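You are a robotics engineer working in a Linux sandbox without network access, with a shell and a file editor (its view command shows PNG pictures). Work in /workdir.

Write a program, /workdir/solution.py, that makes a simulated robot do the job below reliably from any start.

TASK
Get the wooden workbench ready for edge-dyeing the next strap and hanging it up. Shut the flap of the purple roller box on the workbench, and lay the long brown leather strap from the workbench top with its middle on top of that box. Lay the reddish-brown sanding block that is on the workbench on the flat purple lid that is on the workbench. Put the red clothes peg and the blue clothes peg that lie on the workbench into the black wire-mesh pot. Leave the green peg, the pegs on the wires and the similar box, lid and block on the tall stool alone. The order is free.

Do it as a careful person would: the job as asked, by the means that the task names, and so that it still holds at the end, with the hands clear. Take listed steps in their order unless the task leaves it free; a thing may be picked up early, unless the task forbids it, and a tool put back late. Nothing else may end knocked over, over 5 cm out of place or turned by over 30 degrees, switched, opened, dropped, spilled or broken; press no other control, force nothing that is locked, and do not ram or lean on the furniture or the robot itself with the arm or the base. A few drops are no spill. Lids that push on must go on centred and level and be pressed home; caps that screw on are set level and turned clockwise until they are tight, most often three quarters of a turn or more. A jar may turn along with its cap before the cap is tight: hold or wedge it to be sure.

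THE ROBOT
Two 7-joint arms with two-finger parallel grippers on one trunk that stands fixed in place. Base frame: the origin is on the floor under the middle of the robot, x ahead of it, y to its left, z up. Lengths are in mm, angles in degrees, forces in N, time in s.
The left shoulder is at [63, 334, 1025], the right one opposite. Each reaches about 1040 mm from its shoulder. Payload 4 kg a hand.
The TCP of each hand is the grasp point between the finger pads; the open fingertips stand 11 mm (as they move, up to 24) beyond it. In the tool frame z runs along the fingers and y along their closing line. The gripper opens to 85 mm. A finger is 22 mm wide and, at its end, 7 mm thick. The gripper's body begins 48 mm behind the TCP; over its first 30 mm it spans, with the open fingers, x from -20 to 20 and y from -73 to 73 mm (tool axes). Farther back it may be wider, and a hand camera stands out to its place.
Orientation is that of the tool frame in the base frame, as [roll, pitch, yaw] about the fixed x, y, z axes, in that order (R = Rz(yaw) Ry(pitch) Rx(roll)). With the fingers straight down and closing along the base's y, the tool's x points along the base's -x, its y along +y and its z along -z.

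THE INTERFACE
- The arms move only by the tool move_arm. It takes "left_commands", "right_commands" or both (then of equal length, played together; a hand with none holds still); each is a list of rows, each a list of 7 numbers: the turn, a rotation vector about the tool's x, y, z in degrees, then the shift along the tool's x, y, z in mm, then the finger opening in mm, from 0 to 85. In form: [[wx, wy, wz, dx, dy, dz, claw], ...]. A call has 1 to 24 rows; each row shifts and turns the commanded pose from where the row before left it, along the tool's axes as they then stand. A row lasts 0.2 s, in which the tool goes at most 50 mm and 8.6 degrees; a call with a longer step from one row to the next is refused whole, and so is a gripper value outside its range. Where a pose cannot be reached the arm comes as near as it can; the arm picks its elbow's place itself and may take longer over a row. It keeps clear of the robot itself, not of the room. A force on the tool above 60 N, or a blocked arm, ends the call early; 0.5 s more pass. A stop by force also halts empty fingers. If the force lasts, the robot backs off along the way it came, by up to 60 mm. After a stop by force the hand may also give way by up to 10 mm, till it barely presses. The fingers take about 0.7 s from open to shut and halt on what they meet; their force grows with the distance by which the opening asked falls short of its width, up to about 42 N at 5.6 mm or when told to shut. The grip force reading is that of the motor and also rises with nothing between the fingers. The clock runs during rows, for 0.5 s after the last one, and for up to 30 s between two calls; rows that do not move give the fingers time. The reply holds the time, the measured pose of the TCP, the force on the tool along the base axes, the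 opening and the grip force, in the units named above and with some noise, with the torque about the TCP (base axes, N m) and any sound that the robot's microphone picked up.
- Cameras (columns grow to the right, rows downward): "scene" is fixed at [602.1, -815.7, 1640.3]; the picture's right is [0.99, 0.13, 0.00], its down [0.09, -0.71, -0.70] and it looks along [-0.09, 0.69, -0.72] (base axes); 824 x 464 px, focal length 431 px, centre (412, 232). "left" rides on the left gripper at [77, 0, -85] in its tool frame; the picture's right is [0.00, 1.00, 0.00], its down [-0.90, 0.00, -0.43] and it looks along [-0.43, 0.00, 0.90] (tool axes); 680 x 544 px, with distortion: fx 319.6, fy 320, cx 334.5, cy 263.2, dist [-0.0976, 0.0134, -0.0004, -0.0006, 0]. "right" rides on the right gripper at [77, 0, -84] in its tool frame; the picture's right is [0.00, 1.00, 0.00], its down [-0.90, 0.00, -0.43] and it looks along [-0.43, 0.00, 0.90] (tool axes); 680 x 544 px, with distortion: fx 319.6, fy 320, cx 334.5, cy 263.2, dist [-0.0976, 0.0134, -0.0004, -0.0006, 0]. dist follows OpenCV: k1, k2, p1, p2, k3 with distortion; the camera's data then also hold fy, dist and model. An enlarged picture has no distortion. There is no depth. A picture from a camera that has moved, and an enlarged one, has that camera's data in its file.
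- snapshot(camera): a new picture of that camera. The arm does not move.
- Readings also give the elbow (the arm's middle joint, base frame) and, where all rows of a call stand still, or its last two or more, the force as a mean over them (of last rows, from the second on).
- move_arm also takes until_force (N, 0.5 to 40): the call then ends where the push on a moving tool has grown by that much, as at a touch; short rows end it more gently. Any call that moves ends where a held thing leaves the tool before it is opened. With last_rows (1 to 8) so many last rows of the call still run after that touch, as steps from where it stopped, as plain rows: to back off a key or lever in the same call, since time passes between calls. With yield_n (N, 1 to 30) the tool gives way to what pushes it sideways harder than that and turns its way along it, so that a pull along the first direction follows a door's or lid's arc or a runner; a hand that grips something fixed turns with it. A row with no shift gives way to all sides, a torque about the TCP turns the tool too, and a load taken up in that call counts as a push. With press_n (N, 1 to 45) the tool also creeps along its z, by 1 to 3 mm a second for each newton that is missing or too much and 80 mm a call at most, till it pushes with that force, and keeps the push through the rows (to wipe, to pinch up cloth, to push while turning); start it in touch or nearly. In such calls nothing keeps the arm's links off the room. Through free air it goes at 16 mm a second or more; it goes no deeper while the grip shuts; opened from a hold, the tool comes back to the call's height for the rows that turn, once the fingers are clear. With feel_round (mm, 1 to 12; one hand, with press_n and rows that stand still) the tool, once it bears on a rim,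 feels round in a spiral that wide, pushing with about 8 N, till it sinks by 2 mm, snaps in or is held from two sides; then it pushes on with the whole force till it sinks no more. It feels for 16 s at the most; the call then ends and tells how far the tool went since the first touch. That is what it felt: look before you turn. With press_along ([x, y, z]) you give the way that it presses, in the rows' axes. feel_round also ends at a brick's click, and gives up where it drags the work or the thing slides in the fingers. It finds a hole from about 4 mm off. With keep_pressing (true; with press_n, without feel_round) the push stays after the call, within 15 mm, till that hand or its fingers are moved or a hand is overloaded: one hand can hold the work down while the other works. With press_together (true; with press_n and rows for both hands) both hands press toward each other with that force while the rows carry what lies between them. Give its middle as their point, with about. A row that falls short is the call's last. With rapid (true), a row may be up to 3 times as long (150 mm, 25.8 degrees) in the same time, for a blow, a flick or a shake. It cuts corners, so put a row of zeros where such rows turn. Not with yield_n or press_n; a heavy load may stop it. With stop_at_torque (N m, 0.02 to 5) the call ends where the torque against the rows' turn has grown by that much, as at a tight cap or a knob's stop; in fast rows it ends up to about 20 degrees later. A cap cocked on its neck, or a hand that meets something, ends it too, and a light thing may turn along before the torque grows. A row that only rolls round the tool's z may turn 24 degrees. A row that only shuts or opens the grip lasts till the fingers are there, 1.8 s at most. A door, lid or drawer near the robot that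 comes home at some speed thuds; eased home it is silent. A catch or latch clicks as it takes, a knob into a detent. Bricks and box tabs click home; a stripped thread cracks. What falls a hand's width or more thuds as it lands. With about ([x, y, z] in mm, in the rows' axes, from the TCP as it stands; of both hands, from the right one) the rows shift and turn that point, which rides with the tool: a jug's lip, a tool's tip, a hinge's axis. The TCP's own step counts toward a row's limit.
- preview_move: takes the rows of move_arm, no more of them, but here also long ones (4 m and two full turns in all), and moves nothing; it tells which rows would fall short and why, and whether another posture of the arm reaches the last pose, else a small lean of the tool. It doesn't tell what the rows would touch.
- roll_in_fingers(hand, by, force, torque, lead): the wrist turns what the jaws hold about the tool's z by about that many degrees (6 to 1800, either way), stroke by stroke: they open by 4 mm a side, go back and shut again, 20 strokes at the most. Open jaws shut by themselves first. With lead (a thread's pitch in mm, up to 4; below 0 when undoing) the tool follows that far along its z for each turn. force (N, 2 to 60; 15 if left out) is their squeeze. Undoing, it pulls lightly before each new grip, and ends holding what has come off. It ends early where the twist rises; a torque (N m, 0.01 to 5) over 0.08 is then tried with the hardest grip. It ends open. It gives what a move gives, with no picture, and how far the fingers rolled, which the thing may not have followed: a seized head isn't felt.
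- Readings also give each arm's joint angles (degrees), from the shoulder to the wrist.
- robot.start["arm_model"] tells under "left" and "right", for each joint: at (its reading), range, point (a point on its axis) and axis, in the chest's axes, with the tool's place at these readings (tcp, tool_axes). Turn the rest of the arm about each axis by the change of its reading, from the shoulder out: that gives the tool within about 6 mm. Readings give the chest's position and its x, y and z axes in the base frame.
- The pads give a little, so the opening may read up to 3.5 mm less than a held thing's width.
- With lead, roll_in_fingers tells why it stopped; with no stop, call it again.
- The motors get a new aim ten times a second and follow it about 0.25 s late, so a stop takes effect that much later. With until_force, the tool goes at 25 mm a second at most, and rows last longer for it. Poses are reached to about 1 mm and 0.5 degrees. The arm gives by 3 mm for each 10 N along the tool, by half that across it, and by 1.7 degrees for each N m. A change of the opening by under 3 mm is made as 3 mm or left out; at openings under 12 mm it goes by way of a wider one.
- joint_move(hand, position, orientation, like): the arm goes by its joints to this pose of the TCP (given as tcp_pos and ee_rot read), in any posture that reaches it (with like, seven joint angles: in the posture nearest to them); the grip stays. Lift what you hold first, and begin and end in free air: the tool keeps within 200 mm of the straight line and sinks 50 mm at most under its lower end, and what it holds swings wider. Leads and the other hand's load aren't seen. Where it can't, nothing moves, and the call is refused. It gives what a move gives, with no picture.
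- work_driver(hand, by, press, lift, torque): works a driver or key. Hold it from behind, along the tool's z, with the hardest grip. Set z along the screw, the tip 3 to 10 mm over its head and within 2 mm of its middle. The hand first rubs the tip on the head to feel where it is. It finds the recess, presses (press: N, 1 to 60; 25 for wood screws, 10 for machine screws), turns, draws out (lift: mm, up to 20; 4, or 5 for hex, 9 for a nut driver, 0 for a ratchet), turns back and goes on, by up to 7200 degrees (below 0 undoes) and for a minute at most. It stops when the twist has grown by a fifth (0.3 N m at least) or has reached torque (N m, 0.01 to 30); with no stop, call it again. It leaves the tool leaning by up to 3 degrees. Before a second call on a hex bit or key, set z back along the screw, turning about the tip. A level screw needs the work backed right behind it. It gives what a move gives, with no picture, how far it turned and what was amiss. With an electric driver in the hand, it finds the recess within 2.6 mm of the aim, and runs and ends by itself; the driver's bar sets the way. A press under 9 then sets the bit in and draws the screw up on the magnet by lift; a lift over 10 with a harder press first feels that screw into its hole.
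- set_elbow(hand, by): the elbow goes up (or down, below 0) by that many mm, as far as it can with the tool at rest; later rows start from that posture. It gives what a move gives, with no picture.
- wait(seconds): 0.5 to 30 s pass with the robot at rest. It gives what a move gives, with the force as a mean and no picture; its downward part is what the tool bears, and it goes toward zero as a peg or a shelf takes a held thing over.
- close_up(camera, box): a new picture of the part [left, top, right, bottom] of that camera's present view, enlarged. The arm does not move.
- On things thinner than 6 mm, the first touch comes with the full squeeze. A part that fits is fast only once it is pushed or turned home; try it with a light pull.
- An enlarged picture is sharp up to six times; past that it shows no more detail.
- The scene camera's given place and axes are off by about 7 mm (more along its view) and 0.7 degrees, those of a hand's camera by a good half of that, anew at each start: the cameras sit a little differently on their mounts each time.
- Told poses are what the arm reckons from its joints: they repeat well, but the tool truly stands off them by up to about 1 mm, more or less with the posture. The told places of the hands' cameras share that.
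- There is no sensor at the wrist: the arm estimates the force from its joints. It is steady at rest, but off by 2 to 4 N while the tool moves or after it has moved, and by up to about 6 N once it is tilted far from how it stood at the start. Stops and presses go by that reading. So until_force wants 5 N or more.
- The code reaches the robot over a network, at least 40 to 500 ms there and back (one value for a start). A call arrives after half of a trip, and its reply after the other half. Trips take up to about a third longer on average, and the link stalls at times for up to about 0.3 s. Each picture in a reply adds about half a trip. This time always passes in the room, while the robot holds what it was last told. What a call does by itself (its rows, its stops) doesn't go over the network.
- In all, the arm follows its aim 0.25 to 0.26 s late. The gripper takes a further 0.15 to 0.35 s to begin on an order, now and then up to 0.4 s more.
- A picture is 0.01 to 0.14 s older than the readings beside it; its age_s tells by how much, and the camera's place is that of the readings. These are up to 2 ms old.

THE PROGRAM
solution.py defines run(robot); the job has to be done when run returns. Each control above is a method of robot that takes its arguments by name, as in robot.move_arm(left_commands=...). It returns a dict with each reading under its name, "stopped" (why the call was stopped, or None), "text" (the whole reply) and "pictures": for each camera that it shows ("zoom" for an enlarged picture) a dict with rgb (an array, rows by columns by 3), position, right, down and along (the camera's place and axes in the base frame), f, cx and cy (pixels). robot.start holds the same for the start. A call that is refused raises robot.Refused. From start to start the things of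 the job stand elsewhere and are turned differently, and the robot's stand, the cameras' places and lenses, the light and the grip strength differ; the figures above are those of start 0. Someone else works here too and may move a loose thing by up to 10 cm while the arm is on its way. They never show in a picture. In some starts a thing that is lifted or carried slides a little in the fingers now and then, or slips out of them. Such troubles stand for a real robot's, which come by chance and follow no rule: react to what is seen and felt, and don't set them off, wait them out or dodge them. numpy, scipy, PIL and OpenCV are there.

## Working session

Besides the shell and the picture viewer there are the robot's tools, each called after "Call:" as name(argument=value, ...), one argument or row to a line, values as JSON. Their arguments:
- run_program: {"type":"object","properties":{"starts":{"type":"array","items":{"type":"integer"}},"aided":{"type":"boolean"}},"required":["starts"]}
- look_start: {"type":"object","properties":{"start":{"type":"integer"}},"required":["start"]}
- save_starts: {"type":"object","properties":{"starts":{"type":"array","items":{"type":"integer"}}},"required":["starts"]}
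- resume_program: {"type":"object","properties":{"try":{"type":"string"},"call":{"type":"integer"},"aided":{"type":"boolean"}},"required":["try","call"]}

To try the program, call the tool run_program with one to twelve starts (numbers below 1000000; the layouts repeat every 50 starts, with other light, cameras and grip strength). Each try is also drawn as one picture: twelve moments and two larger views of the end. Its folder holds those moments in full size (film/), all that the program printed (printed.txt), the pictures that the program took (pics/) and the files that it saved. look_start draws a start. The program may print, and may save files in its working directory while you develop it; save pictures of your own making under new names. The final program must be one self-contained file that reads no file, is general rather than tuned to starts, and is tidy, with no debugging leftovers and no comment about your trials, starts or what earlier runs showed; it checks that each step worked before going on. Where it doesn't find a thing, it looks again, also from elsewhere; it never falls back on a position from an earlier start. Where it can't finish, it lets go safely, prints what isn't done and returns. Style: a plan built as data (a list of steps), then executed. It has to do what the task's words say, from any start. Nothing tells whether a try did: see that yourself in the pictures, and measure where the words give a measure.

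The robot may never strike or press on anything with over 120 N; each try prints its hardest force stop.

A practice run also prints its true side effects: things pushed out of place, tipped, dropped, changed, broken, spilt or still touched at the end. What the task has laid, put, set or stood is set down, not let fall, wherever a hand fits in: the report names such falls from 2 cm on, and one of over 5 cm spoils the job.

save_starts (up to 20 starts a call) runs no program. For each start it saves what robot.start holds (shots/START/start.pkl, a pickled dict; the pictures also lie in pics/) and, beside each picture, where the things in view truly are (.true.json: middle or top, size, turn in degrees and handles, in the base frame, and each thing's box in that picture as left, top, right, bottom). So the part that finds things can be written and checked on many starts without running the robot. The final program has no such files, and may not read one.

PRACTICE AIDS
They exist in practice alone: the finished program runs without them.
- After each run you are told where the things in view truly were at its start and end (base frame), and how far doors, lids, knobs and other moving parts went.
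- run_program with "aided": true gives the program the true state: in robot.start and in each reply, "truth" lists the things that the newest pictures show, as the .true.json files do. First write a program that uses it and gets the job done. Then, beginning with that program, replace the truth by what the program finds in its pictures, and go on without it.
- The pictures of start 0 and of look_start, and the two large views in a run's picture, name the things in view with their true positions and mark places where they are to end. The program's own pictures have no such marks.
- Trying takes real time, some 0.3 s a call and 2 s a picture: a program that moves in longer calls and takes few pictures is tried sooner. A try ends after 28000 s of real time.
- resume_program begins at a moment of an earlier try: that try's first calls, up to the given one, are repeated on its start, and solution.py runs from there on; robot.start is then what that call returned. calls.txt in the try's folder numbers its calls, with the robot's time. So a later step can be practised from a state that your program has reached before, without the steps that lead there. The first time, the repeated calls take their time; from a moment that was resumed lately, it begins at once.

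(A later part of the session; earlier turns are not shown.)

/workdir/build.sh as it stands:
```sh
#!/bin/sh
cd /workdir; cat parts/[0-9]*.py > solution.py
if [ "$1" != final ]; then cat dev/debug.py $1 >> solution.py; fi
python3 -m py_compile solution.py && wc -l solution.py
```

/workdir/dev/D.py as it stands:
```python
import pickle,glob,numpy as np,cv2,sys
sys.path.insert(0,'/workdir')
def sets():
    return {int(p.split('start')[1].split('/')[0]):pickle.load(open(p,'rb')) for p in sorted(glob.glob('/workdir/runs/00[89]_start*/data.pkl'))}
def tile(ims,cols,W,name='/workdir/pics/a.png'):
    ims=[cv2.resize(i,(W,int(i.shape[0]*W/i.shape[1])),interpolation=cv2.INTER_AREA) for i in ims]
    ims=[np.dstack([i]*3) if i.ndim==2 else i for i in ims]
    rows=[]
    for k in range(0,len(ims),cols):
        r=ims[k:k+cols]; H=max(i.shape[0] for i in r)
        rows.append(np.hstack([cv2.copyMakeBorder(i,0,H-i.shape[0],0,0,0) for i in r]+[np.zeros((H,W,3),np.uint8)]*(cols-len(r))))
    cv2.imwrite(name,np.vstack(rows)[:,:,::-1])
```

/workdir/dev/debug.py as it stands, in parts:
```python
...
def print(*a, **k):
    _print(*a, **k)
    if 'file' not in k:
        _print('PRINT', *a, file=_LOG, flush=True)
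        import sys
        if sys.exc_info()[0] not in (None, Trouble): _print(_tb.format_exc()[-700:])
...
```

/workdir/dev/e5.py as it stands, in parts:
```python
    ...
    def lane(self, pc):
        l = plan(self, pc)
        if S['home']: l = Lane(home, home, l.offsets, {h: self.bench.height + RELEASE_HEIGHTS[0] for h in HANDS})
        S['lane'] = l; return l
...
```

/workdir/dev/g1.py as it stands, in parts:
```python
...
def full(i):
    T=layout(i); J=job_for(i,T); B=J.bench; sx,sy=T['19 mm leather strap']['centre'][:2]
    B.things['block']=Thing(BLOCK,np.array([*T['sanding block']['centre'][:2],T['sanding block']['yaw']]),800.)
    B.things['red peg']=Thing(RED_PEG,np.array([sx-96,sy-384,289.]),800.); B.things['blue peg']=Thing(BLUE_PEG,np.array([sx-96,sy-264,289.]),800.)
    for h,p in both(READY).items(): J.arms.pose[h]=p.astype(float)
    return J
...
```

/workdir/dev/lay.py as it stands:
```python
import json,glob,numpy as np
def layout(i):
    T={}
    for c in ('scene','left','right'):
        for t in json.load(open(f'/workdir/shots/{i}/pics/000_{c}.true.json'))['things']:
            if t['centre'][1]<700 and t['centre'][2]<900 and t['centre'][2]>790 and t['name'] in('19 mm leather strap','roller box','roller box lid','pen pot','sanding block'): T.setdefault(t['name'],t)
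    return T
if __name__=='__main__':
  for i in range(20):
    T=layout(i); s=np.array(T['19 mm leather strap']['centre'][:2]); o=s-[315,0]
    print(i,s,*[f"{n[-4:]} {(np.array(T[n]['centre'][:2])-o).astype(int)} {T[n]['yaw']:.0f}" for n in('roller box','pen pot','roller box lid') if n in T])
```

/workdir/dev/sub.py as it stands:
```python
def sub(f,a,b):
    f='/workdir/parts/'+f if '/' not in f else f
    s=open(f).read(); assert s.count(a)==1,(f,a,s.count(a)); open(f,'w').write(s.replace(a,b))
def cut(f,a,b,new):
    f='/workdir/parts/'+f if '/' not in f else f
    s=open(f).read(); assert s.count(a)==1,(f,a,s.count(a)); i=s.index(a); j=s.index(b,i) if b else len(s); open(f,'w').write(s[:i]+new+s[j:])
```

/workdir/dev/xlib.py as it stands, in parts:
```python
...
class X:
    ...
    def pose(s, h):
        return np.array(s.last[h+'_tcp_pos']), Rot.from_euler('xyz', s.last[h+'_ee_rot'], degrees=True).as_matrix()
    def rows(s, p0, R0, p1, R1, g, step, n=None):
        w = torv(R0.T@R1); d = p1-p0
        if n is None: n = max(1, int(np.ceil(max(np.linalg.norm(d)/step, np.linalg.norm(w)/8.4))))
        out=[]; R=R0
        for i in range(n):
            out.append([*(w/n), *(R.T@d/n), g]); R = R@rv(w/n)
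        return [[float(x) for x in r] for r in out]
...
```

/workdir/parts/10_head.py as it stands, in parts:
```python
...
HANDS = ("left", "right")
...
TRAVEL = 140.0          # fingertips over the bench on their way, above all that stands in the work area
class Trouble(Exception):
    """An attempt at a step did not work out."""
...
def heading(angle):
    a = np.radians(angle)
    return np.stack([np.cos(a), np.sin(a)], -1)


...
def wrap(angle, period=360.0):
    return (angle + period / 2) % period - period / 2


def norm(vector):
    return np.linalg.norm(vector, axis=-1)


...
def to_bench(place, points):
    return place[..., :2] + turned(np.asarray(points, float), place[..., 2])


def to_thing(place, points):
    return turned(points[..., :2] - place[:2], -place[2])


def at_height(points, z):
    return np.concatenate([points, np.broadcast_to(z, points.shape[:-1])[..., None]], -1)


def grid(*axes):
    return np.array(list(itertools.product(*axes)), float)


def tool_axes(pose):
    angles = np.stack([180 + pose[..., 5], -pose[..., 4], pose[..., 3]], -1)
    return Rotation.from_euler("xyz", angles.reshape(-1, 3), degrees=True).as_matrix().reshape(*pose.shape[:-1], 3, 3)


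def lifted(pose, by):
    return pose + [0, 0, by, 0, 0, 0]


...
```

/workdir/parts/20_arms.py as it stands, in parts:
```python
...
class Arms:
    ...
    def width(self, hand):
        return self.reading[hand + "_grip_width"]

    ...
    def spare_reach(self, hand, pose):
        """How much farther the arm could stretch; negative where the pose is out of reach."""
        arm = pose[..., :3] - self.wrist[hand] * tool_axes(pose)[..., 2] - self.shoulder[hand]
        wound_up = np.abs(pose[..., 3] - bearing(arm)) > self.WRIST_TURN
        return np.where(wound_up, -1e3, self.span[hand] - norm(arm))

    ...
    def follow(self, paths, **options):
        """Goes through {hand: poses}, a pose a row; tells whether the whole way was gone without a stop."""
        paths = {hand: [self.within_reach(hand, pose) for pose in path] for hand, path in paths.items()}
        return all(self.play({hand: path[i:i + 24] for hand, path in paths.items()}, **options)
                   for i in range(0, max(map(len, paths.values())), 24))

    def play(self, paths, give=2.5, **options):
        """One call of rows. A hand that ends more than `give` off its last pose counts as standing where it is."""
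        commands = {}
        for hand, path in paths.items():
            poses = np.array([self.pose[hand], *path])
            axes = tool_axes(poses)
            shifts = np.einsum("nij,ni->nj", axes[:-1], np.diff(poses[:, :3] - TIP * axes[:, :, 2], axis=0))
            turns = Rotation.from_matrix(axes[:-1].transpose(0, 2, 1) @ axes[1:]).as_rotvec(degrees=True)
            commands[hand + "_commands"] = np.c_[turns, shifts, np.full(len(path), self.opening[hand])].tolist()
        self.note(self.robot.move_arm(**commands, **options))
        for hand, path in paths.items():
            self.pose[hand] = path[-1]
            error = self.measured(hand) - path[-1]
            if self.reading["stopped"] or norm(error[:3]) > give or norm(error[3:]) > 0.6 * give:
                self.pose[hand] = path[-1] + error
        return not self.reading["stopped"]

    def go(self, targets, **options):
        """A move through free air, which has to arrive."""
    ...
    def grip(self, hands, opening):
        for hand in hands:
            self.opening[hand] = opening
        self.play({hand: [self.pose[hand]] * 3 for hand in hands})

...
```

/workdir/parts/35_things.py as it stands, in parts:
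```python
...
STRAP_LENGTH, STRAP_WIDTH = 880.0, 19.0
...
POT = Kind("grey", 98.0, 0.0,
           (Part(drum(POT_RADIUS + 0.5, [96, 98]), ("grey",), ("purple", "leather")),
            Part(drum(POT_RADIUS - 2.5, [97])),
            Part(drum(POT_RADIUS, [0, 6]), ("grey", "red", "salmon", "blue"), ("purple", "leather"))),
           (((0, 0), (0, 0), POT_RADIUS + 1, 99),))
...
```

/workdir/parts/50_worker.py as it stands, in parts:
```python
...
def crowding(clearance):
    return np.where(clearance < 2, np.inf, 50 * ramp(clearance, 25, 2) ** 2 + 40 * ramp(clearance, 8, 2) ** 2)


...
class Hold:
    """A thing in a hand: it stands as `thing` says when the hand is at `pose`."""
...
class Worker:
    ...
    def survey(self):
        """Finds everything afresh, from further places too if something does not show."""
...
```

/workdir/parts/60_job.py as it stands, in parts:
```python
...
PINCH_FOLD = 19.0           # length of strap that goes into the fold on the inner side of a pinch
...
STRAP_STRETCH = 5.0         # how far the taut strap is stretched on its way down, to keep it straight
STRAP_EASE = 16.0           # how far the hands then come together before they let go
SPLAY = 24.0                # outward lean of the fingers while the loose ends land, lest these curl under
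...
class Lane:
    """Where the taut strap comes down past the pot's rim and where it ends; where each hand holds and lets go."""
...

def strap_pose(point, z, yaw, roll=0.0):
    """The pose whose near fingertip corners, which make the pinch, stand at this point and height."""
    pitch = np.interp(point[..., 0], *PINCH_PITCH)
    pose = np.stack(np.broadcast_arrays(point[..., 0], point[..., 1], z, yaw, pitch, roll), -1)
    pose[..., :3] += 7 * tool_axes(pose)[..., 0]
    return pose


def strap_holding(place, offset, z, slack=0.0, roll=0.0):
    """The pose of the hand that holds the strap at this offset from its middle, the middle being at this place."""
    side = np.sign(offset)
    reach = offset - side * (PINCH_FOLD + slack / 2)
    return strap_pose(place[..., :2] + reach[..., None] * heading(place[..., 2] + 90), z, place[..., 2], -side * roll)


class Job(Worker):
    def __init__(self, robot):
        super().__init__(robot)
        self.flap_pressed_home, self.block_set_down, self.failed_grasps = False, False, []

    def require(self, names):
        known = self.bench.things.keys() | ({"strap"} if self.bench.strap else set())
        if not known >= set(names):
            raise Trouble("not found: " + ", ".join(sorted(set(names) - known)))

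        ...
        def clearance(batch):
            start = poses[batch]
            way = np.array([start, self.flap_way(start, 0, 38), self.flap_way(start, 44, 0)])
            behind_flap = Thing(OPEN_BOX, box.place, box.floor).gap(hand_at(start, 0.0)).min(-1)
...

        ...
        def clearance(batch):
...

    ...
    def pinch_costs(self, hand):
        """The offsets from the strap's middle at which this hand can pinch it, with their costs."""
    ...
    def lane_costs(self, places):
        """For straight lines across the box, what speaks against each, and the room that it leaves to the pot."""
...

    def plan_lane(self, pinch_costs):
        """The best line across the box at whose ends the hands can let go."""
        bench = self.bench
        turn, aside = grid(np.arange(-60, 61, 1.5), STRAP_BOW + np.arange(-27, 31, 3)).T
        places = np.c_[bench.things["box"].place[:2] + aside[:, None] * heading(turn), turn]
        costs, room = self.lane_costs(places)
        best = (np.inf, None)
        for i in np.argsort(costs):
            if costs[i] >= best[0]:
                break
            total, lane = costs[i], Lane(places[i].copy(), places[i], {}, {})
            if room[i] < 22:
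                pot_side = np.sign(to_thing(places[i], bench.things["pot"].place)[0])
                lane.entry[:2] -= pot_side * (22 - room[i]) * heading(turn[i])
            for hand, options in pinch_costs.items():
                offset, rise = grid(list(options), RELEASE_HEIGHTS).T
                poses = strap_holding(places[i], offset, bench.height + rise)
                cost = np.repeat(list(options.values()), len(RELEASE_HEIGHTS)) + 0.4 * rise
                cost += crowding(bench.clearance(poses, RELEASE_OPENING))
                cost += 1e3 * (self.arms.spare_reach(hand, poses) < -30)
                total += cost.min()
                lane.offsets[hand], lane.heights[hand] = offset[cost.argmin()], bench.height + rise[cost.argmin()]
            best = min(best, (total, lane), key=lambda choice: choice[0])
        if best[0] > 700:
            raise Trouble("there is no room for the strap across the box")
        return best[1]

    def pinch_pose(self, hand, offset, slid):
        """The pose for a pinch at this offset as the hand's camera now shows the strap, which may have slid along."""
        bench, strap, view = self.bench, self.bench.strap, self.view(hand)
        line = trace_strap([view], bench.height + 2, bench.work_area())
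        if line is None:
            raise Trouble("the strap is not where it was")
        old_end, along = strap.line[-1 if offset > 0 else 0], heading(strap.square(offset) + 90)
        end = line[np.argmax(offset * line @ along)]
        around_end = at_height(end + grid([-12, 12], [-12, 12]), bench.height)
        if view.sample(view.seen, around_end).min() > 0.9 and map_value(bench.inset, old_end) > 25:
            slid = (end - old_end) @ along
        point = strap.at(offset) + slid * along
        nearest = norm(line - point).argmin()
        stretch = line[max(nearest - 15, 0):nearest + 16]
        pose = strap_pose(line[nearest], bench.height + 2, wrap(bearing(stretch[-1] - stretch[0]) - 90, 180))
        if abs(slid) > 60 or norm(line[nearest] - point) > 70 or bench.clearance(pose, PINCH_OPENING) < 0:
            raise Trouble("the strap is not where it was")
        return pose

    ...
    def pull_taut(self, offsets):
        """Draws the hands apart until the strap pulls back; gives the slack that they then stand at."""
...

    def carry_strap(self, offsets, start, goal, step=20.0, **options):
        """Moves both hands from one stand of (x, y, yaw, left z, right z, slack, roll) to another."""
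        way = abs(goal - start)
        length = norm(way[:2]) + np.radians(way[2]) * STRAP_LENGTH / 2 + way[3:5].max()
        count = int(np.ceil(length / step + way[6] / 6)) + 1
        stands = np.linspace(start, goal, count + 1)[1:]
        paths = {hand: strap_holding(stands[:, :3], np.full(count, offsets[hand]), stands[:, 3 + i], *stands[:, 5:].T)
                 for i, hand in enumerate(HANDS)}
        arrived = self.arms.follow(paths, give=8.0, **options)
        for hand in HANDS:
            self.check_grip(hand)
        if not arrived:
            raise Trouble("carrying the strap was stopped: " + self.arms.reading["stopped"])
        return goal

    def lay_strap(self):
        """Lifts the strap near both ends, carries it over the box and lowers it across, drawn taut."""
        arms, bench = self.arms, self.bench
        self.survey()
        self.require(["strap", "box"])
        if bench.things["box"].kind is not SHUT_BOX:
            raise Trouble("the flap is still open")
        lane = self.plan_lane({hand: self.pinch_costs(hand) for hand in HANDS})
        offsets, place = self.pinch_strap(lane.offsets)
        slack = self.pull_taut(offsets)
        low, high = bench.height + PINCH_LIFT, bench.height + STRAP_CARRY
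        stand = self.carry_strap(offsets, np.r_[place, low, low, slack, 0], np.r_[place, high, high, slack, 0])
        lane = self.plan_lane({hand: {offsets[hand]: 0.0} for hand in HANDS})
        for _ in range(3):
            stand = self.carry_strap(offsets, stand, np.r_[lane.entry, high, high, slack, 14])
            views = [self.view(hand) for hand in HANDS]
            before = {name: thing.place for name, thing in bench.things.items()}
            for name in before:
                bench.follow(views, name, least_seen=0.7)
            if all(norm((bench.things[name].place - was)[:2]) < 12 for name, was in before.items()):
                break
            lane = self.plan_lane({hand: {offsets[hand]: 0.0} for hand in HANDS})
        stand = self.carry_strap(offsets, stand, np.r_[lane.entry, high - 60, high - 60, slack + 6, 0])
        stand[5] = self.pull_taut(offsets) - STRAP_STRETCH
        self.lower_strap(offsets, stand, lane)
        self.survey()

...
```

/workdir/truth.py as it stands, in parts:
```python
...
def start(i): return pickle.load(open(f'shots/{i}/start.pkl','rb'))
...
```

```bash
cd /workdir && cat > dev/x3.py <<'EOF'

def zoom(robot, name, lane, lo=(560,-600,800), hi=(740,380,860)):
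    c=robot.start['pictures'].get('scene') or robot.snapshot(camera='scene')['pictures']['scene']
    robot.start['pictures']['scene']=c
    P=at_height(to_bench(lane,grid([-90,90],[-480,480])),820.)-c['position']; L=P@np.array([c['right'],c['down'],c['along']]).T; uv=L[:,:2]/L[:,2:]*c['f']+[c['cx'],c['cy']]
    r=robot.close_up(camera='scene',box=[int(x) for x in np.clip(np.r_[uv.min(0),uv.max(0)],0,[824,464,824,464])])
    cv2.imwrite(name+'.png',r['pictures']['zoom']['rgb'][:,:,::-1])
    for t in r.get('truth') or []:
        if 'leather strap' in t['name']:
            e=to_thing(lane,np.array(t['corners'])); e=e[np.argsort(e[:,1])]; R,Lf=e[:2].mean(0),e[2:].mean(0); c=to_thing(lane,np.array(t['centre'])); ch=(R[0]+Lf[0])/2
            print(name,'R',R.round(),'L',Lf.round(),'c',c.round(),'mid %.0f'%(ch+1.5*(c[0]-ch)),end=' ')

VAR=open('/workdir/dev/var.txt').read() if False else "VARIANT"
def run(robot):
    J=Job(robot); arms=J.arms
    class B: height=799.
    J.bench=B
    for h in HANDS: arms.pose[h][3]=wrap(arms.pose[h][3]); arms.opening[h]=0.; J.holds[h]=Hold('strap',arms.pose[h])
    off={'left':380.,'right':-380.}; lane=Lane(np.array([636.8,-119.3,-7.5]),np.array([652.8,-121.4,-7.5]),off,{h:814.7 for h in HANDS})
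    n=[0]
    def z():
        zoom(robot,f'z{n[0]}',lane.place); n[0]+=1; print([(arms.width(h),arms.reading[h+'_ft_force'][1]) for h in HANDS])
    stand=np.r_[lane.entry,939,939,5.4,0]; slack=5.4
    down=np.r_[lane.place,814.7,814.7]
    def c(goal):
        nonlocal stand
        stand=J.carry_strap(off,stand,goal,step=5.,until_force=15.)
    c(np.r_[lane.entry,872,872,slack,-SPLAY]); c(np.r_[down,slack+2,-SPLAY]); z()
    if VAR=='ease':
        for e in (16,26,36,46): c(np.r_[down,slack+e,0]); z()
        arms.grip(HANDS,80.); z()
    arms.go({h:lifted(arms.pose[h],120) for h in HANDS},step=25.); z()
EOF
sed 's/"VARIANT"/"ease"/; s/open(.\/workdir\/dev\/var.txt.).read() if False else //' dev/x3.py > dev/x3v.py && ./build.sh dev/x3v.py
```

```text
1629 solution.py
```

Call:
resume_program(
  try="028_start120",
  call=284,
  aided=true,
)

```text
start 120: the program ran to its end; ended at 563 s after 16 calls; force stops 0; side effects: none; picture: runs/031_start120/film.png
truly, at the start (base frame, mm): sanding block middle [671.0, 193.0, 808.0], turned -25.0 degrees; roller box lid middle [647.0, 23.0, 810.0], turned -177.0 degrees; clothes peg middle [790.0, -229.0, 806.0], turned -43.0 degrees; pen pot middle [683.0, -361.0, 849.0], turned -53.0 degrees; clothes peg middle [790.0, -349.0, 806.0], turned -44.0 degrees; roller box flap middle [702.0, -149.0, 858.0], turned to 115.0 degrees (shut 0.0, open 115.0); 19 mm leather strap middle [886.0, 35.0, 801.0], its own corners [[870.0, -121.0, 801.0], [904.0, -405.0, 801.0], [904.0, 475.0, 801.0], [885.0, 475.0, 801.0]], 100% lying open; roller box middle [645.0, -119.0, 816.0], turned 159.0 degrees; 19 mm dyed strap middle [467.0, 970.0, 933.0], its own corners [[460.0, 964.0, 541.0], [475.0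, 976.0, 541.0], [476.0, 969.0, 1326.0], [457.0, 969.0, 1326.0]], 2% lying open; dye roller middle [623.0, -112.0, 821.0], turned to -0.0 degrees (shut 0.0, open 360.0)
truly, at the end (base frame, mm): sanding block middle [648.0, 23.0, 828.0], turned -149.0 degrees; roller box lid middle [648.0, 23.0, 810.0], turned -177.0 degrees; clothes peg middle [671.0, -361.0, 820.0], turned 33.0 degrees; pen pot middle [682.0, -359.0, 849.0], turned -53.0 degrees; clothes peg middle [687.0, -358.0, 810.0], turned 23.0 degrees; roller box flap middle [665.0, -134.0, 831.0], turned to -0.0 degrees (shut 0.0, open 115.0); 19 mm leather strap middle [608.0, -92.0, 805.0], its own corners [[565.0, -238.0, 798.0], [633.0, -515.0, 801.0], [743.0, 302.0, 815.0], [732.0, 308.0, 801.0]], 92% lying open; roller box middle [646.0, -119.0, 816.0], turned 159.0 degrees; peg jaw middle [676.0, -364.0, 822.0], turned to -0.0 degrees (shut 0.0, open 27.0); peg jaw middle [692.0, -358.0, 810.0], turned to -0.0 degrees (shut 0.0, open 27.0); dye roller middle [624.0, -111.0, 821.0], turned to -6.5 degrees (shut 0.0, open 360.0); batch card middle [990.0, 410.0, 800.0], its own corners [[952.0, 474.0, 800.0], [952.0, 346.0, 800.0], [1028.0, 346.0, 800.0], [1028.0, 473.0, 800.0]], 100% lying open; rubber stamp middle [1075.0, 300.0, 839.0], turned 90.0 degrees
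truly, parts that move: roller box flap turns from 0 (shut) to 115 (open) degrees: 115 at the start, -0 to 115 on the way, -0 at the end; dye roller turns from 0 (shut) to 360 (open) degrees: -0 at the start, -6.6 to -0 on the way, -6.5 at the end; peg jaw turns from 0 (shut) to 27 (open) degrees: -0 at the start, -0 to -0 on the way, -0 at the end; peg jaw turns from 0 (shut) to 27 (open) degrees: -0 at the start, -0 to -0 on the way, -0 at the end
z0 R [ -12. -390.] L [  4. 394.] c [-4. -0.] mid -4 [(3.6, -8.4), (4.8, 9.6)]
z1 R [  -6. -388.] L [  8. 390.] c [-4. -0.] mid -6 [(3.1, -4.4), (3.9, 5.9)]
z2 R [  -6. -385.] L [  7. 387.] c [-4. -0.] mid -6 [(3.1, -2.9), (3.6, 2.3)]
z3 R [  -5. -381.] L [  7. 383.] c [-5.  1.] mid -8 [(3.1, 0.5), (3.6, 2.8)]
z4 R [  -6. -376.] L [  8. 377.] c [-9.  1.] mid -14 [(3.1, -0.4), (3.6, -0.5)]
z5 R [  23. -396.] L [ 28. 434.] c [-48.  23.] mid -85 [(80.9, -0.4), (80.4, 2.1)]
z6 R [  23. -396.] L [ 28. 434.] c [-48.  23.] mid -85 [(80.9, -0.6), (80.4, 0.2)]
```

```bash
cd /workdir && cat > dev/z.py <<'EOF'
import sys,glob; sys.path.insert(0,'/workdir/dev')
from D import *
ims=[cv2.imread(f)[:,:,::-1] for r in sys.argv[2:] for f in sorted(glob.glob('/workdir/runs/%s*/z%s*.png'%(r.split(':')[0],'[%s]'%r.split(':')[1] if ':' in r else '')))]
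c=int(sys.argv[1]); tile(ims,c,1500//c)
EOF
python3 dev/z.py 2 031:46
```

```text
(no output)
```

View /workdir/pics/a.png

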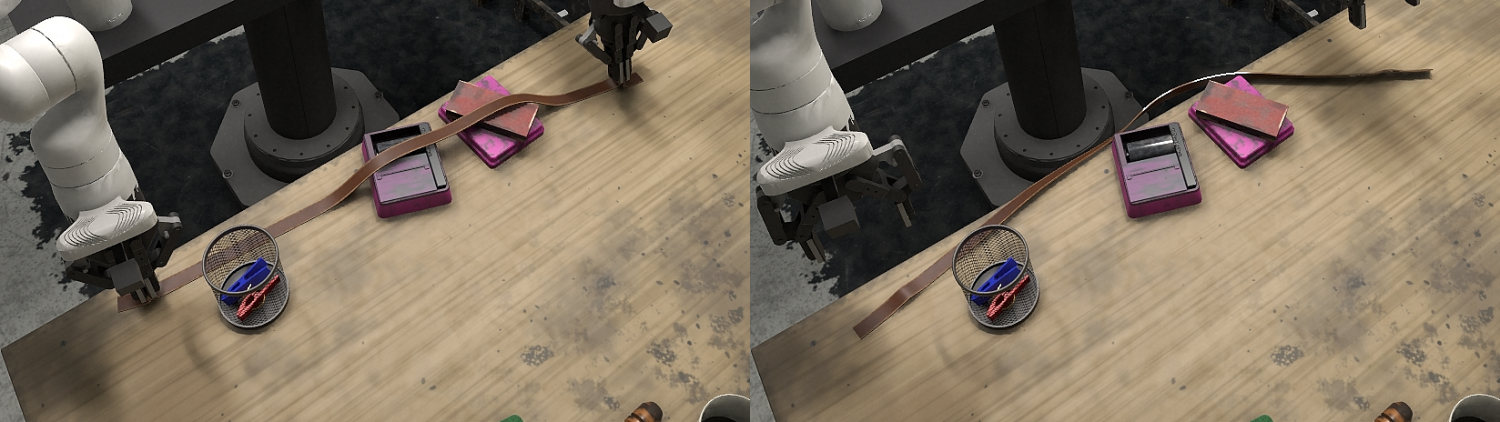

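```bash
cd /workdir && python3 - <<'EOF'
exec(open('/workdir/dev/sub.py').read())
sub('20_arms.py','''    def play(self, paths, give=2.5, **options):
        """One call of rows. A hand that ends more than `give` off its last pose counts as standing where it is."""
        commands = {}
        for hand, path in paths.items():
''','''    def play(self, paths, give=2.5, openings=None, **options):
        """One call of rows. A hand that ends more than `give` off its last pose counts as standing where it is."""
        commands = {}
        for hand, path in paths.items():
            fingers = np.full(len(path), self.opening[hand] if openings is None else openings)
            self.opening[hand] = fingers[-1]
''')
sub('20_arms.py','np.c_[turns, shifts, np.full(len(path), self.opening[hand])].tolist()','np.c_[turns, shifts, fingers].tolist()')
s=open('dev/x3.py').read()
s=s.replace("VAR=open('/workdir/dev/var.txt').read() if False else \"VARIANT\"","VAR=VARIANT")
s=s[:s.index("    if VAR=='ease'")]+'''    ease,roll,out,dz=VAR
    down[3:]+=dz
    c(np.r_[down,slack+ease,roll]); z()
    op=np.linspace(12,72,16)
    paths={h:strap_holding(np.tile(lane.place,(16,1)),np.full(16,off[h]),down[3]+np.sin(np.radians(-roll))*(op-4)/2,slack+ease-out*(op-4),np.full(16,roll)) for h in HANDS}
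    print(arms.play(paths,give=8.,openings=op),arms.reading['stopped']); z()
    arms.go({h:lifted(arms.pose[h],120) for h in HANDS},step=25.); z()
'''
open('dev/x3.py','w').write(s)
EOF
cat > dev/v.sh <<'EOF'
#!/bin/sh
cd /workdir; sed "s/VARIANT/$1/" dev/x3.py > dev/x3v.py && ./build.sh dev/x3v.py
EOF
chmod +x dev/v.sh; dev/v.sh "(20,0,1.0,0)"
```

```text
1634 solution.py
```

Call:
resume_program(
  try="028_start120",
  call=284,
  aided=true,
)

```text
start 120: the program ran to its end; ended at 561 s after 11 calls; force stops 0; side effects: none; picture: runs/032_start120/film.png
truly, at the start (base frame, mm): sanding block middle [671.0, 193.0, 808.0], turned -25.0 degrees; roller box lid middle [647.0, 23.0, 810.0], turned -177.0 degrees; clothes peg middle [790.0, -229.0, 806.0], turned -43.0 degrees; pen pot middle [683.0, -361.0, 849.0], turned -53.0 degrees; clothes peg middle [790.0, -349.0, 806.0], turned -44.0 degrees; roller box flap middle [702.0, -149.0, 858.0], turned to 115.0 degrees (shut 0.0, open 115.0); 19 mm leather strap middle [886.0, 35.0, 801.0], its own corners [[870.0, -121.0, 801.0], [904.0, -405.0, 801.0], [904.0, 475.0, 801.0], [885.0, 475.0, 801.0]], 100% lying open; roller box middle [645.0, -119.0, 816.0], turned 159.0 degrees; 19 mm dyed strap middle [467.0, 970.0, 933.0], its own corners [[460.0, 964.0, 541.0], [475.0, 976.0, 541.0], [476.0, 969.0, 1326.0], [457.0, 969.0, 1326.0]], 2% lying open; dye roller middle [623.0, -112.0, 821.0], turned to -0.0 degrees (shut 0.0, open 360.0)
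truly, at the end (base frame, mm): sanding block middle [648.0, 23.0, 828.0], turned -149.0 degrees; roller box lid middle [648.0, 23.0, 810.0], turned -177.0 degrees; clothes peg middle [671.0, -361.0, 820.0], turned 33.0 degrees; pen pot middle [682.0, -359.0, 849.0], turned -53.0 degrees; clothes peg middle [687.0, -358.0, 810.0], turned 23.0 degrees; roller box flap middle [665.0, -134.0, 831.0], turned to -0.0 degrees (shut 0.0, open 115.0); 19 mm leather strap middle [641.0, -123.0, 815.0], its own corners [[605.0, -270.0, 801.0], [612.0, -555.0, 801.0], [722.0, 301.0, 801.0], [703.0, 304.0, 801.0]], 100% lying open; roller box middle [646.0, -119.0, 816.0], turned 159.0 degrees; peg jaw middle [676.0, -364.0, 822.0], turned to -0.0 degrees (shut 0.0, open 27.0); peg jaw middle [692.0, -358.0, 810.0], turned to -0.0 degrees (shut 0.0, open 27.0); batch card middle [990.0, 410.0, 800.0], its own corners [[952.0, 474.0, 800.0], [952.0, 346.0, 800.0], [1028.0, 346.0, 800.0], [1028.0, 473.0, 800.0]], 100% lying open; rubber stamp middle [1075.0, 300.0, 839.0], turned 90.0 degrees; dye roller middle [624.0, -111.0, 821.0], turned to -6.2 degrees (shut 0.0, open 360.0)
truly, parts that move: roller box flap turns from 0 (shut) to 115 (open) degrees: 115 at the start, -0 to 115 on the way, -0 at the end; dye roller turns from 0 (shut) to 360 (open) degrees: -0 at the start, -6.3 to -0 on the way, -6.2 at the end; peg jaw turns from 0 (shut) to 27 (open) degrees: -0 at the start, -0 to -0 on the way, -0 at the end; peg jaw turns from 0 (shut) to 27 (open) degrees: -0 at the start, -0 to -0 on the way, -0 at the end
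z0 R [ -11. -390.] L [  4. 394.] c [-4. -0.] mid -4 [(3.6, -8.7), (4.8, 9.6)]
z1 R [  -6. -387.] L [  7. 389.] c [-4. -0.] mid -6 [(3.1, -4.4), (3.9, 4.7)]
True None
z2 R [   7. -436.] L [  4. 428.] c [-11.  -3.] mid -20 [(71.7, -1.5), (72.0, -0.4)]
z3 R [   7. -436.] L [  4. 428.] c [-11.  -3.] mid -20 [(71.7, 0.3), (72.0, 3.7)]
```

```bash
cd /workdir && dev/v.sh "(20,-24,1.0,-4)"
```

```text
1634 solution.py
```

Call:
resume_program(
  try="028_start120",
  call=284,
  aided=true,
)

```text
start 120: the program ran to its end; ended at 559 s after 10 calls; force stops 0; side effects: none; picture: runs/033_start120/film.png
truly, at the start (base frame, mm): sanding block middle [671.0, 193.0, 808.0], turned -25.0 degrees; roller box lid middle [647.0, 23.0, 810.0], turned -177.0 degrees; clothes peg middle [790.0, -229.0, 806.0], turned -43.0 degrees; pen pot middle [683.0, -361.0, 849.0], turned -53.0 degrees; clothes peg middle [790.0, -349.0, 806.0], turned -44.0 degrees; roller box flap middle [702.0, -149.0, 858.0], turned to 115.0 degrees (shut 0.0, open 115.0); 19 mm leather strap middle [886.0, 35.0, 801.0], its own corners [[870.0, -121.0, 801.0], [904.0, -405.0, 801.0], [904.0, 475.0, 801.0], [885.0, 475.0, 801.0]], 100% lying open; roller box middle [645.0, -119.0, 816.0], turned 159.0 degrees; 19 mm dyed strap middle [467.0, 970.0, 933.0], its own corners [[460.0, 964.0, 541.0], [475.0, 976.0, 541.0], [476.0, 969.0, 1326.0], [457.0, 969.0, 1326.0]], 2% lying open; dye roller middle [623.0, -112.0, 821.0], turned to -0.0 degrees (shut 0.0, open 360.0)
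truly, at the end (base frame, mm): sanding block middle [649.0, 23.0, 828.0], turned -149.0 degrees; roller box lid middle [649.0, 22.0, 810.0], turned -178.0 degrees; clothes peg middle [671.0, -361.0, 820.0], turned 33.0 degrees; pen pot middle [682.0, -359.0, 849.0], turned -53.0 degrees; clothes peg middle [687.0, -358.0, 810.0], turned 23.0 degrees; roller box flap middle [665.0, -134.0, 831.0], turned to -0.0 degrees (shut 0.0, open 115.0); 19 mm leather strap middle [646.0, -122.0, 815.0], its own corners [[611.0, -271.0, 801.0], [611.0, -556.0, 801.0], [720.0, 304.0, 801.0], [701.0, 306.0, 801.0]], 100% lying open; roller box middle [646.0, -119.0, 816.0], turned 159.0 degrees; peg jaw middle [676.0, -364.0, 822.0], turned to -0.0 degrees (shut 0.0, open 27.0); peg jaw middle [692.0, -358.0, 810.0], turned to -0.0 degrees (shut 0.0, open 27.0); batch card middle [990.0, 410.0, 800.0], its own corners [[952.0, 474.0, 800.0], [952.0, 346.0, 800.0], [1028.0, 346.0, 800.0], [1028.0, 473.0, 800.0]], 100% lying open; dye roller middle [624.0, -111.0, 821.0], turned to -7.6 degrees (shut 0.0, open 360.0); rubber stamp middle [1075.0, 300.0, 839.0], turned 90.0 degrees
truly, parts that move: roller box flap turns from 0 (shut) to 115 (open) degrees: 115 at the start, -0 to 115 on the way, -0 at the end; dye roller turns from 0 (shut) to 360 (open) degrees: -0 at the start, -7.6 to -0 on the way, -7.6 at the end; peg jaw turns from 0 (shut) to 27 (open) degrees: -0 at the start, -0 to -0 on the way, -0 at the end; peg jaw turns from 0 (shut) to 27 (open) degrees: -0 at the start, -0 to -0 on the way, -0 at the end
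z0 R [ -11. -391.] L [  4. 394.] c [-4. -1.] mid -4 [(3.6, -8.6), (4.8, 10.1)]
z1 R [ -10. -387.] L [  5. 391.] c [-3.  0.] mid -3 [(3.1, -5.0), (3.9, 4.9)]
True None
z2 R [   6. -437.] L [  2. 430.] c [-7. -1.] mid -12 [(72.5, -2.5), (72.0, 2.9)]
z3 R [   6. -437.] L [  2. 430.] c [-7. -1.] mid -12 [(72.5, -2.1), (72.0, 1.9)]
```

```bash
cd /workdir && python3 dev/z.py 2 032:3 033:3
```

```text
(no output)
```

View /workdir/pics/a.png

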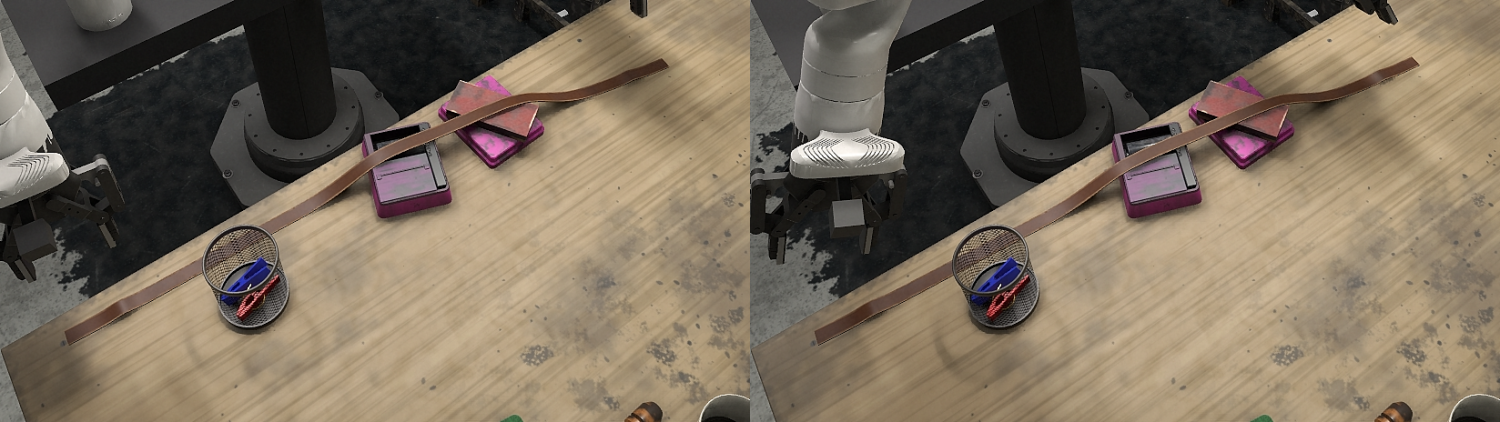

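```bash
cd /workdir && python3 - <<'EOF'
exec(open('/workdir/dev/sub.py').read())
F='60_job.py'
cut(F,'STRAP_EASE = 16.0','def strap_pose(','''STRAP_EASE = 18.0           # how far the hands then come together before they let go
STRAP_BOW = 11.0            # how far its middle springs toward the robot once it is let go, give or take 16
RELEASE_OPENINGS = np.linspace(12.0, 76.0, 17)      # wide in the end, so that the fold cannot wedge between the pads
RELEASE_HEIGHTS = (12.0, 27.0, 42.0)
RELEASE_SPLAYS = (24.0, 16.0, 8.0, 0.0)     # outward leans of the fingers, which keep the loose ends from curling under


@dataclass
class Lane:
    """Where the taut strap comes down past the pot's rim and where it ends; how each hand holds and lets go."""
    entry: np.ndarray
    place: np.ndarray
    offsets: dict
    heights: np.ndarray
    splays: np.ndarray


''')
cut(F,'def strap_holding(','class Job(','''def strap_holding(place, offset, z, splay, slack=0.0, opening=0.0):
    """The pose of the hand that has the strap at this offset from its middle, the middle being at this place.

    As the hand opens, its inner finger stays in place: the unfolding pinch would else push the strap into a bow.
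    """
    side = np.sign(offset)
    reach = offset - side * (PINCH_FOLD + slack / 2)
    pose = strap_pose(place[..., :2] + reach[..., None] * heading(place[..., 2] + 90), z, place[..., 2], side * splay)
    pose[..., :3] -= (side * opening / 2)[..., None] * tool_axes(pose)[..., 1]
    return pose


def strap_stand(place, slack, heights, splays=0.0):
    """How both hands hold the strap, as one row of numbers."""
    return np.r_[place, slack, np.broadcast_to(heights, 2), np.broadcast_to(splays, 2)]


''')
cut(F,'    def plan_lane(','    def pinch_pose(','''    def plan_release(self, hand, place, pinch_costs):
        """The cost of the hand's best way to let the strap go at this place, then its offset, height and splay."""
        bench = self.bench
        offset, rise, splay = grid(list(pinch_costs), RELEASE_HEIGHTS, RELEASE_SPLAYS).T
        cost = np.array([pinch_costs[each] for each in offset]) + 0.4 * rise + (RELEASE_SPLAYS[0] - splay) ** 2 / 20
        cost += 1e3 * (abs(offset) - self.arms.wrist[hand] * np.sin(np.radians(splay)) < 150)     # the wrists would meet
        clearances = []
        for opening in (0.0, RELEASE_OPENINGS[-1]):
            poses = strap_holding(place, offset, bench.height + rise, splay, opening=opening)
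            clearances.append(bench.clearance(poses, opening))
            cost += 1e3 * (self.arms.spare_reach(hand, poses) < -30)
        cost += crowding(np.min(clearances, axis=0))
        return np.c_[cost, offset, bench.height + rise, splay][cost.argmin()]

    def plan_lane(self, pinch_costs):
        """The best line across the box at whose ends the hands can let go."""
        bench = self.bench
        turn, aside = grid(np.arange(-60, 61, 1.5), STRAP_BOW + np.arange(-27, 31, 3)).T
        places = np.c_[bench.things["box"].place[:2] + aside[:, None] * heading(turn), turn]
        costs, room = self.lane_costs(places)
        least, lane = 700.0, None
        for i in np.argsort(costs):
            if costs[i] >= least:
                break
            releases = [self.plan_release(hand, places[i], pinch_costs[hand]) for hand in HANDS]
            hand_costs, offsets, heights, splays = np.transpose(releases)
            if costs[i] + hand_costs.sum() < least:
                least = costs[i] + hand_costs.sum()
                lane = Lane(places[i].copy(), places[i], dict(zip(HANDS, offsets)), heights, splays)
                if room[i] < 22:
                    pot_side = np.sign(to_thing(places[i], bench.things["pot"].place)[0])
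                    lane.entry[:2] -= pot_side * (22 - room[i]) * heading(turn[i])
        if lane is None:
            raise Trouble("there is no room for the strap across the box")
        return lane

''')
cut(F,'    def carry_strap(','        arrived = self.arms.follow(','''    def carry_strap(self, offsets, start, goal, step=20.0, **options):
        """Moves both hands from one stand to another, and gives that."""
        way = abs(goal - start)
        length = norm(way[:2]) + np.radians(way[2]) * STRAP_LENGTH / 2 + way[4:6].max()
        count = int(np.ceil(length / step + way[6:].max() / 6)) + 1
        places, slack, heights, splays = np.split(np.linspace(start, goal, count + 1)[1:], [3, 4, 6], axis=1)
        paths = {hand: strap_holding(places, np.full(count, offsets[hand]), heights[:, i], splays[:, i], slack[:, 0])
                 for i, hand in enumerate(HANDS)}
''')
sub(F,'np.r_[place, low, low, slack, 0], np.r_[place, high, high, slack, 0])','strap_stand(place, slack, low), strap_stand(place, slack, high))')
sub(F,'np.r_[lane.entry, high, high, slack, 14])','strap_stand(lane.entry, slack, high, -14.0))')
cut(F,'        stand = self.carry_strap(offsets, stand, np.r_[lane.entry, high - 60',None,'''        self.carry_strap(offsets, stand, strap_stand(lane.entry, slack + 6, bench.height + TRAVEL))
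        self.lower_strap(lane)
        self.survey()

    def lower_strap(self, lane):
        """Brings the strap down drawn taut, its loose ends splayed outward; then eases the pull and lets go."""
        slack, floor = self.pull_taut(lane.offsets) - STRAP_STRETCH, self.bench.height
        stands = [strap_stand(lane.entry, slack, floor + TRAVEL),
                  strap_stand(lane.entry, slack, floor + POT.height - 25, lane.splays),
                  strap_stand(lane.place, slack + 2, lane.heights, lane.splays),
                  strap_stand(lane.place, slack + STRAP_EASE, lane.heights, lane.splays)]
        for start, goal in zip(stands, stands[1:]):
            self.carry_strap(lane.offsets, start, goal, step=5.0, until_force=15.0)
        paths = {hand: strap_holding(lane.place, np.full_like(RELEASE_OPENINGS, lane.offsets[hand]), z, splay,
                                     slack + STRAP_EASE, RELEASE_OPENINGS - self.arms.width(hand))
                 for hand, z, splay in zip(HANDS, lane.heights, lane.splays)}
        self.arms.follow(paths, give=8.0, openings=RELEASE_OPENINGS)
        self.arms.grip(HANDS, RELEASE_OPENINGS[-1])
        self.holds = {}
''')
EOF
./build.sh; cat dev/l1.py; grep -n "RELEASE_OPENING\b\|SPLAY\b" parts/*.py; tail -45 parts/60_job.py
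```

```text
1624 solution.py
import sys; sys.path.insert(0,'/workdir/dev')
from lay import *
import pickle,time
src=''.join(open(f).read() for f in sorted(glob.glob('/workdir/parts/[0-9]*.py'))); exec(src)
np.set_printoptions(precision=0,suppress=True,linewidth=200)
def job_for(i,T):
    class R: start=pickle.load(open(f'/workdir/shots/{i}/start.pkl','rb'))
    J=Job(R); sx,sy=T['19 mm leather strap']['centre'][:2]; B=Bench.__new__(Bench); B.height=800.
    top=(MAP_POINTS[...,0]>sx-315)&(MAP_POINTS[...,0]<sx+330)&(MAP_POINTS[...,1]>sy-660)&(MAP_POINTS[...,1]<sy+800)
    B.inset=CELL*(ndimage.distance_transform_edt(top)-ndimage.distance_transform_edt(~top)); B.front=sx-315; B.ends=(sy-655,sy+700); B.back=sx+55
    pl=lambda n:np.array([*T[n]['centre'][:2],T[n]['yaw']])
    B.things={'box':Thing(SHUT_BOX,pl('roller box'),800.),'pot':Thing(POT,pl('pen pot'),800.),'lid':Thing(LID,pl('roller box lid'),800.),'block':Thing(BLOCK,pl('roller box lid'),820.)}
    o=np.arange(-438,439,2.); B.strap=Strap(np.c_[sx-10+19*(o/440)**2,sy+o],o,0.); J.bench=B
    return J
def report(i,J):
    B=J.bench; t0=time.time(); l=J.plan_lane({h:J.pinch_costs(h) for h in HANDS}); c,r=J.lane_costs(l.place[None])
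    ends=to_bench(l.place,grid([0],[-440,440]))
    return f"{i} turn {l.place[2]:.0f} aside {to_thing(l.place,B.things['box'].place)[0]*-1:.0f} front {ends[:,0].min()-B.front:.0f} inset {map_value(B.inset,ends).min():.0f} pot {r[0]:.0f} lid {B.things['lid'].gap(to_bench(l.place,grid([0],np.arange(-440,441,10)))).min()-10:.0f} cost {c[0]:.0f} {[int(x) for x in l.offsets.values()]} {[int(x-800) for x in l.heights.values()]} {time.time()-t0:.1f}s"
if __name__=='__main__':
    for i in list(range(20))+list(range(70,80)): print(report(i,job_for(i,layout(i))))
        if not arrived:
            raise Trouble("carrying the strap was stopped: " + self.arms.reading["stopped"])
        return goal

    def lay_strap(self):
        """Lifts the strap near both ends, carries it over the box and lowers it across, drawn taut."""
        arms, bench = self.arms, self.bench
        self.survey()
        self.require(["strap", "box"])
        if bench.things["box"].kind is not SHUT_BOX:
            raise Trouble("the flap is still open")
        lane = self.plan_lane({hand: self.pinch_costs(hand) for hand in HANDS})
        offsets, place = self.pinch_strap(lane.offsets)
        slack = self.pull_taut(offsets)
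        low, high = bench.height + PINCH_LIFT, bench.height + STRAP_CARRY
        stand = self.carry_strap(offsets, strap_stand(place, slack, low), strap_stand(place, slack, high))
        lane = self.plan_lane({hand: {offsets[hand]: 0.0} for hand in HANDS})
        for _ in range(3):
            stand = self.carry_strap(offsets, stand, strap_stand(lane.entry, slack, high, -14.0))
            views = [self.view(hand) for hand in HANDS]
            before = {name: thing.place for name, thing in bench.things.items()}
            for name in before:
                bench.follow(views, name, least_seen=0.7)
            if all(norm((bench.things[name].place - was)[:2]) < 12 for name, was in before.items()):
                break
            lane = self.plan_lane({hand: {offsets[hand]: 0.0} for hand in HANDS})
        self.carry_strap(offsets, stand, strap_stand(lane.entry, slack + 6, bench.height + TRAVEL))
        self.lower_strap(lane)
        self.survey()

    def lower_strap(self, lane):
        """Brings the strap down drawn taut, its loose ends splayed outward; then eases the pull and lets go."""
        slack, floor = self.pull_taut(lane.offsets) - STRAP_STRETCH, self.bench.height
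        stands = [strap_stand(lane.entry, slack, floor + TRAVEL),
                  strap_stand(lane.entry, slack, floor + POT.height - 25, lane.splays),
                  strap_stand(lane.place, slack + 2, lane.heights, lane.splays),
                  strap_stand(lane.place, slack + STRAP_EASE, lane.heights, lane.splays)]
        for start, goal in zip(stands, stands[1:]):
            self.carry_strap(lane.offsets, start, goal, step=5.0, until_force=15.0)
        paths = {hand: strap_holding(lane.place, np.full_like(RELEASE_OPENINGS, lane.offsets[hand]), z, splay,
                                     slack + STRAP_EASE, RELEASE_OPENINGS - self.arms.width(hand))
                 for hand, z, splay in zip(HANDS, lane.heights, lane.splays)}
        self.arms.follow(paths, give=8.0, openings=RELEASE_OPENINGS)
        self.arms.grip(HANDS, RELEASE_OPENINGS[-1])
        self.holds = {}
```

```bash
cd /workdir && sed -i 's/{\[int(x-800) for x in l.heights.values()\]}/{l.heights-800} {l.splays}/' dev/l1.py && python3 - <<'EOF'
exec(open('/workdir/dev/sub.py').read())
sub('60_job.py','''        arms, bench = self.arms, self.bench
        self.survey()
        self.require(["strap", "box"])''','''        bench = self.bench
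        self.survey()
        self.require(["strap", "box"])''')
EOF
python3 dev/l1.py
```

```text
0 turn -4 aside 8 front 91 inset 74 pot 27 lid -10 cost 19 [380, -380] [12. 12.] [16. 24.] 2.7s
1 turn 2 aside 14 front 141 inset 142 pot 19 lid 12 cost 4 [380, -380] [12. 12.] [24. 24.] 2.8s
2 turn -8 aside 17 front 57 inset -54 pot 41 lid -55 cost 34 [380, -380] [42. 12.] [24. 24.] 3.4s
3 turn 4 aside 14 front 63 inset 64 pot 30 lid -56 cost 20 [380, -380] [42. 42.] [16. 24.] 2.5s
4 turn -3 aside 11 front 128 inset 128 pot 40 lid 28 cost 1 [380, -380] [12. 12.] [24. 24.] 1.8s
5 turn 8 aside 29 front 42 inset 44 pot 6 lid -22 cost 66 [380, -380] [12. 12.] [16. 24.] 0.3s
6 turn 0 aside 11 front 60 inset 62 pot 18 lid 64 cost 1 [380, -380] [12. 12.] [24. 24.] 0.9s
7 turn 0 aside 11 front 85 inset 86 pot 42 lid 69 cost 0 [380, -380] [12. 12.] [24. 24.] 1.3s
8 turn 0 aside 11 front 247 inset 248 pot 53 lid 131 cost 0 [380, -380] [12. 12.] [24. 24.] 3.0s
9 turn -6 aside 14 front 37 inset 38 pot 6 lid -20 cost 35 [380, -380] [42. 12.] [24. 24.] 1.5s
10 turn 0 aside 11 front 210 inset 64 pot 94 lid 59 cost 0 [380, -380] [12. 12.] [24. 24.] 5.3s
11 turn 14 aside 14 front 42 inset 42 pot 48 lid 33 cost 6 [380, -380] [12. 42.] [24. 24.] 4.6s
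12 turn -6 aside 32 front 76 inset 40 pot 5 lid -5 cost 68 [380, -380] [27. 12.] [24. 24.] 6.0s
13 turn -12 aside 17 front 39 inset -74 pot 39 lid 21 cost 27 [380, -380] [12. 12.] [24. 24.] 1.4s
14 turn -3 aside 8 front 51 inset 26 pot 26 lid 34 cost 1 [380, -380] [12. 27.] [24. 16.] 1.3s
15 turn 0 aside 11 front 82 inset 84 pot 105 lid 57 cost 0 [380, -380] [12. 12.] [24. 24.] 1.1s
16 turn -9 aside 11 front 102 inset 104 pot 25 lid -48 cost 19 [380, -380] [12. 12.] [24. 24.] 3.1s
17 turn 9 aside 23 front 40 inset -14 pot 4 lid -58 cost 67 [380, -380] [12. 12.] [16. 24.] 0.3s
18 turn -10 aside 14 front 32 inset 32 pot 18 lid 27 cost 17 [380, -380] [12. 12.] [24. 24.] 1.8s
19 turn 0 aside 11 front 237 inset 188 pot 148 lid 53 cost 0 [380, -380] [12. 12.] [24. 24.] 2.9s
70 turn -6 aside 5 front 33 inset 34 pot 7 lid -52 cost 42 [380, -380] [12. 12.] [24. 16.] 0.4s
71 turn 12 aside 23 front 12 inset 14 pot 9 lid -12 cost 79 [380, -380] [42. 12.] [16. 16.] 0.7s
72 turn -6 aside 8 front 38 inset 38 pot 9 lid -12 cost 29 [380, -380] [12. 12.] [24. 16.] 0.5s
73 turn 9 aside 8 front 75 inset -28 pot 76 lid -41 cost 26 [380, -380] [42. 12.] [24. 16.] 4.7s
74 turn -2 aside 11 front 80 inset 4 pot 25 lid 11 cost 3 [380, -380] [12. 27.] [24. 16.] 1.6s
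75 turn 12 aside 14 front 40 inset 42 pot 40 lid -10 cost 26 [380, -380] [12. 27.] [24. 16.] 2.1s
76 turn 18 aside 17 front 36 inset 38 pot 49 lid 49 cost 13 [380, -380] [12. 12.] [24. 24.] 3.4s
77 turn 6 aside 29 front 34 inset 34 pot 5 lid 8 cost 57 [380, -380] [27. 12.] [24. 24.] 0.5s
78 turn -8 aside 2 front 39 inset 40 pot 7 lid -52 cost 40 [380, -380] [12. 12.] [16. 24.] 0.5s
79 turn -14 aside 8 front 137 inset 112 pot 26 lid 69 cost 8 [380, -380] [12. 12.] [24. 24.] 1.8s
```

```bash
cd /workdir && for r in 028_start120 028_start113; do echo $r; grep -B6 -E "^is_in_pot False" runs/$r/log.txt | grep -v '^view' | sed -E 's/  +/ /g; s/q\[[^]]*\]//g' | cut -c1-230 | head -14;  grep -B1 -E "^is_in_pot" runs/$r/log.txt | grep -v '^--' | paste - - | sed -E 's/  +/ /g'| cut -c1-130; done
```

```text
028_start120
 fit grey 98.0 [ 680.2 -357.7 0. ] -> [ 680.2 -358.2 0. ] q0.53	is_in_pot True
 fit grey 98.0 [ 680.1 -357.8 0. ] -> [ 680.6 -357.8 0. ] q0.51	is_in_pot True
028_start113
 fit grey 98.0 [ 699.9 -428.8 0. ] -> [ 700.9 -428.8 0. ] q0.29	is_in_pot True
 fit grey 98.0 [ 698.9 -424.5 0. ] -> [ 697.9 -423.5 0. ] q0.41	is_in_pot True
```

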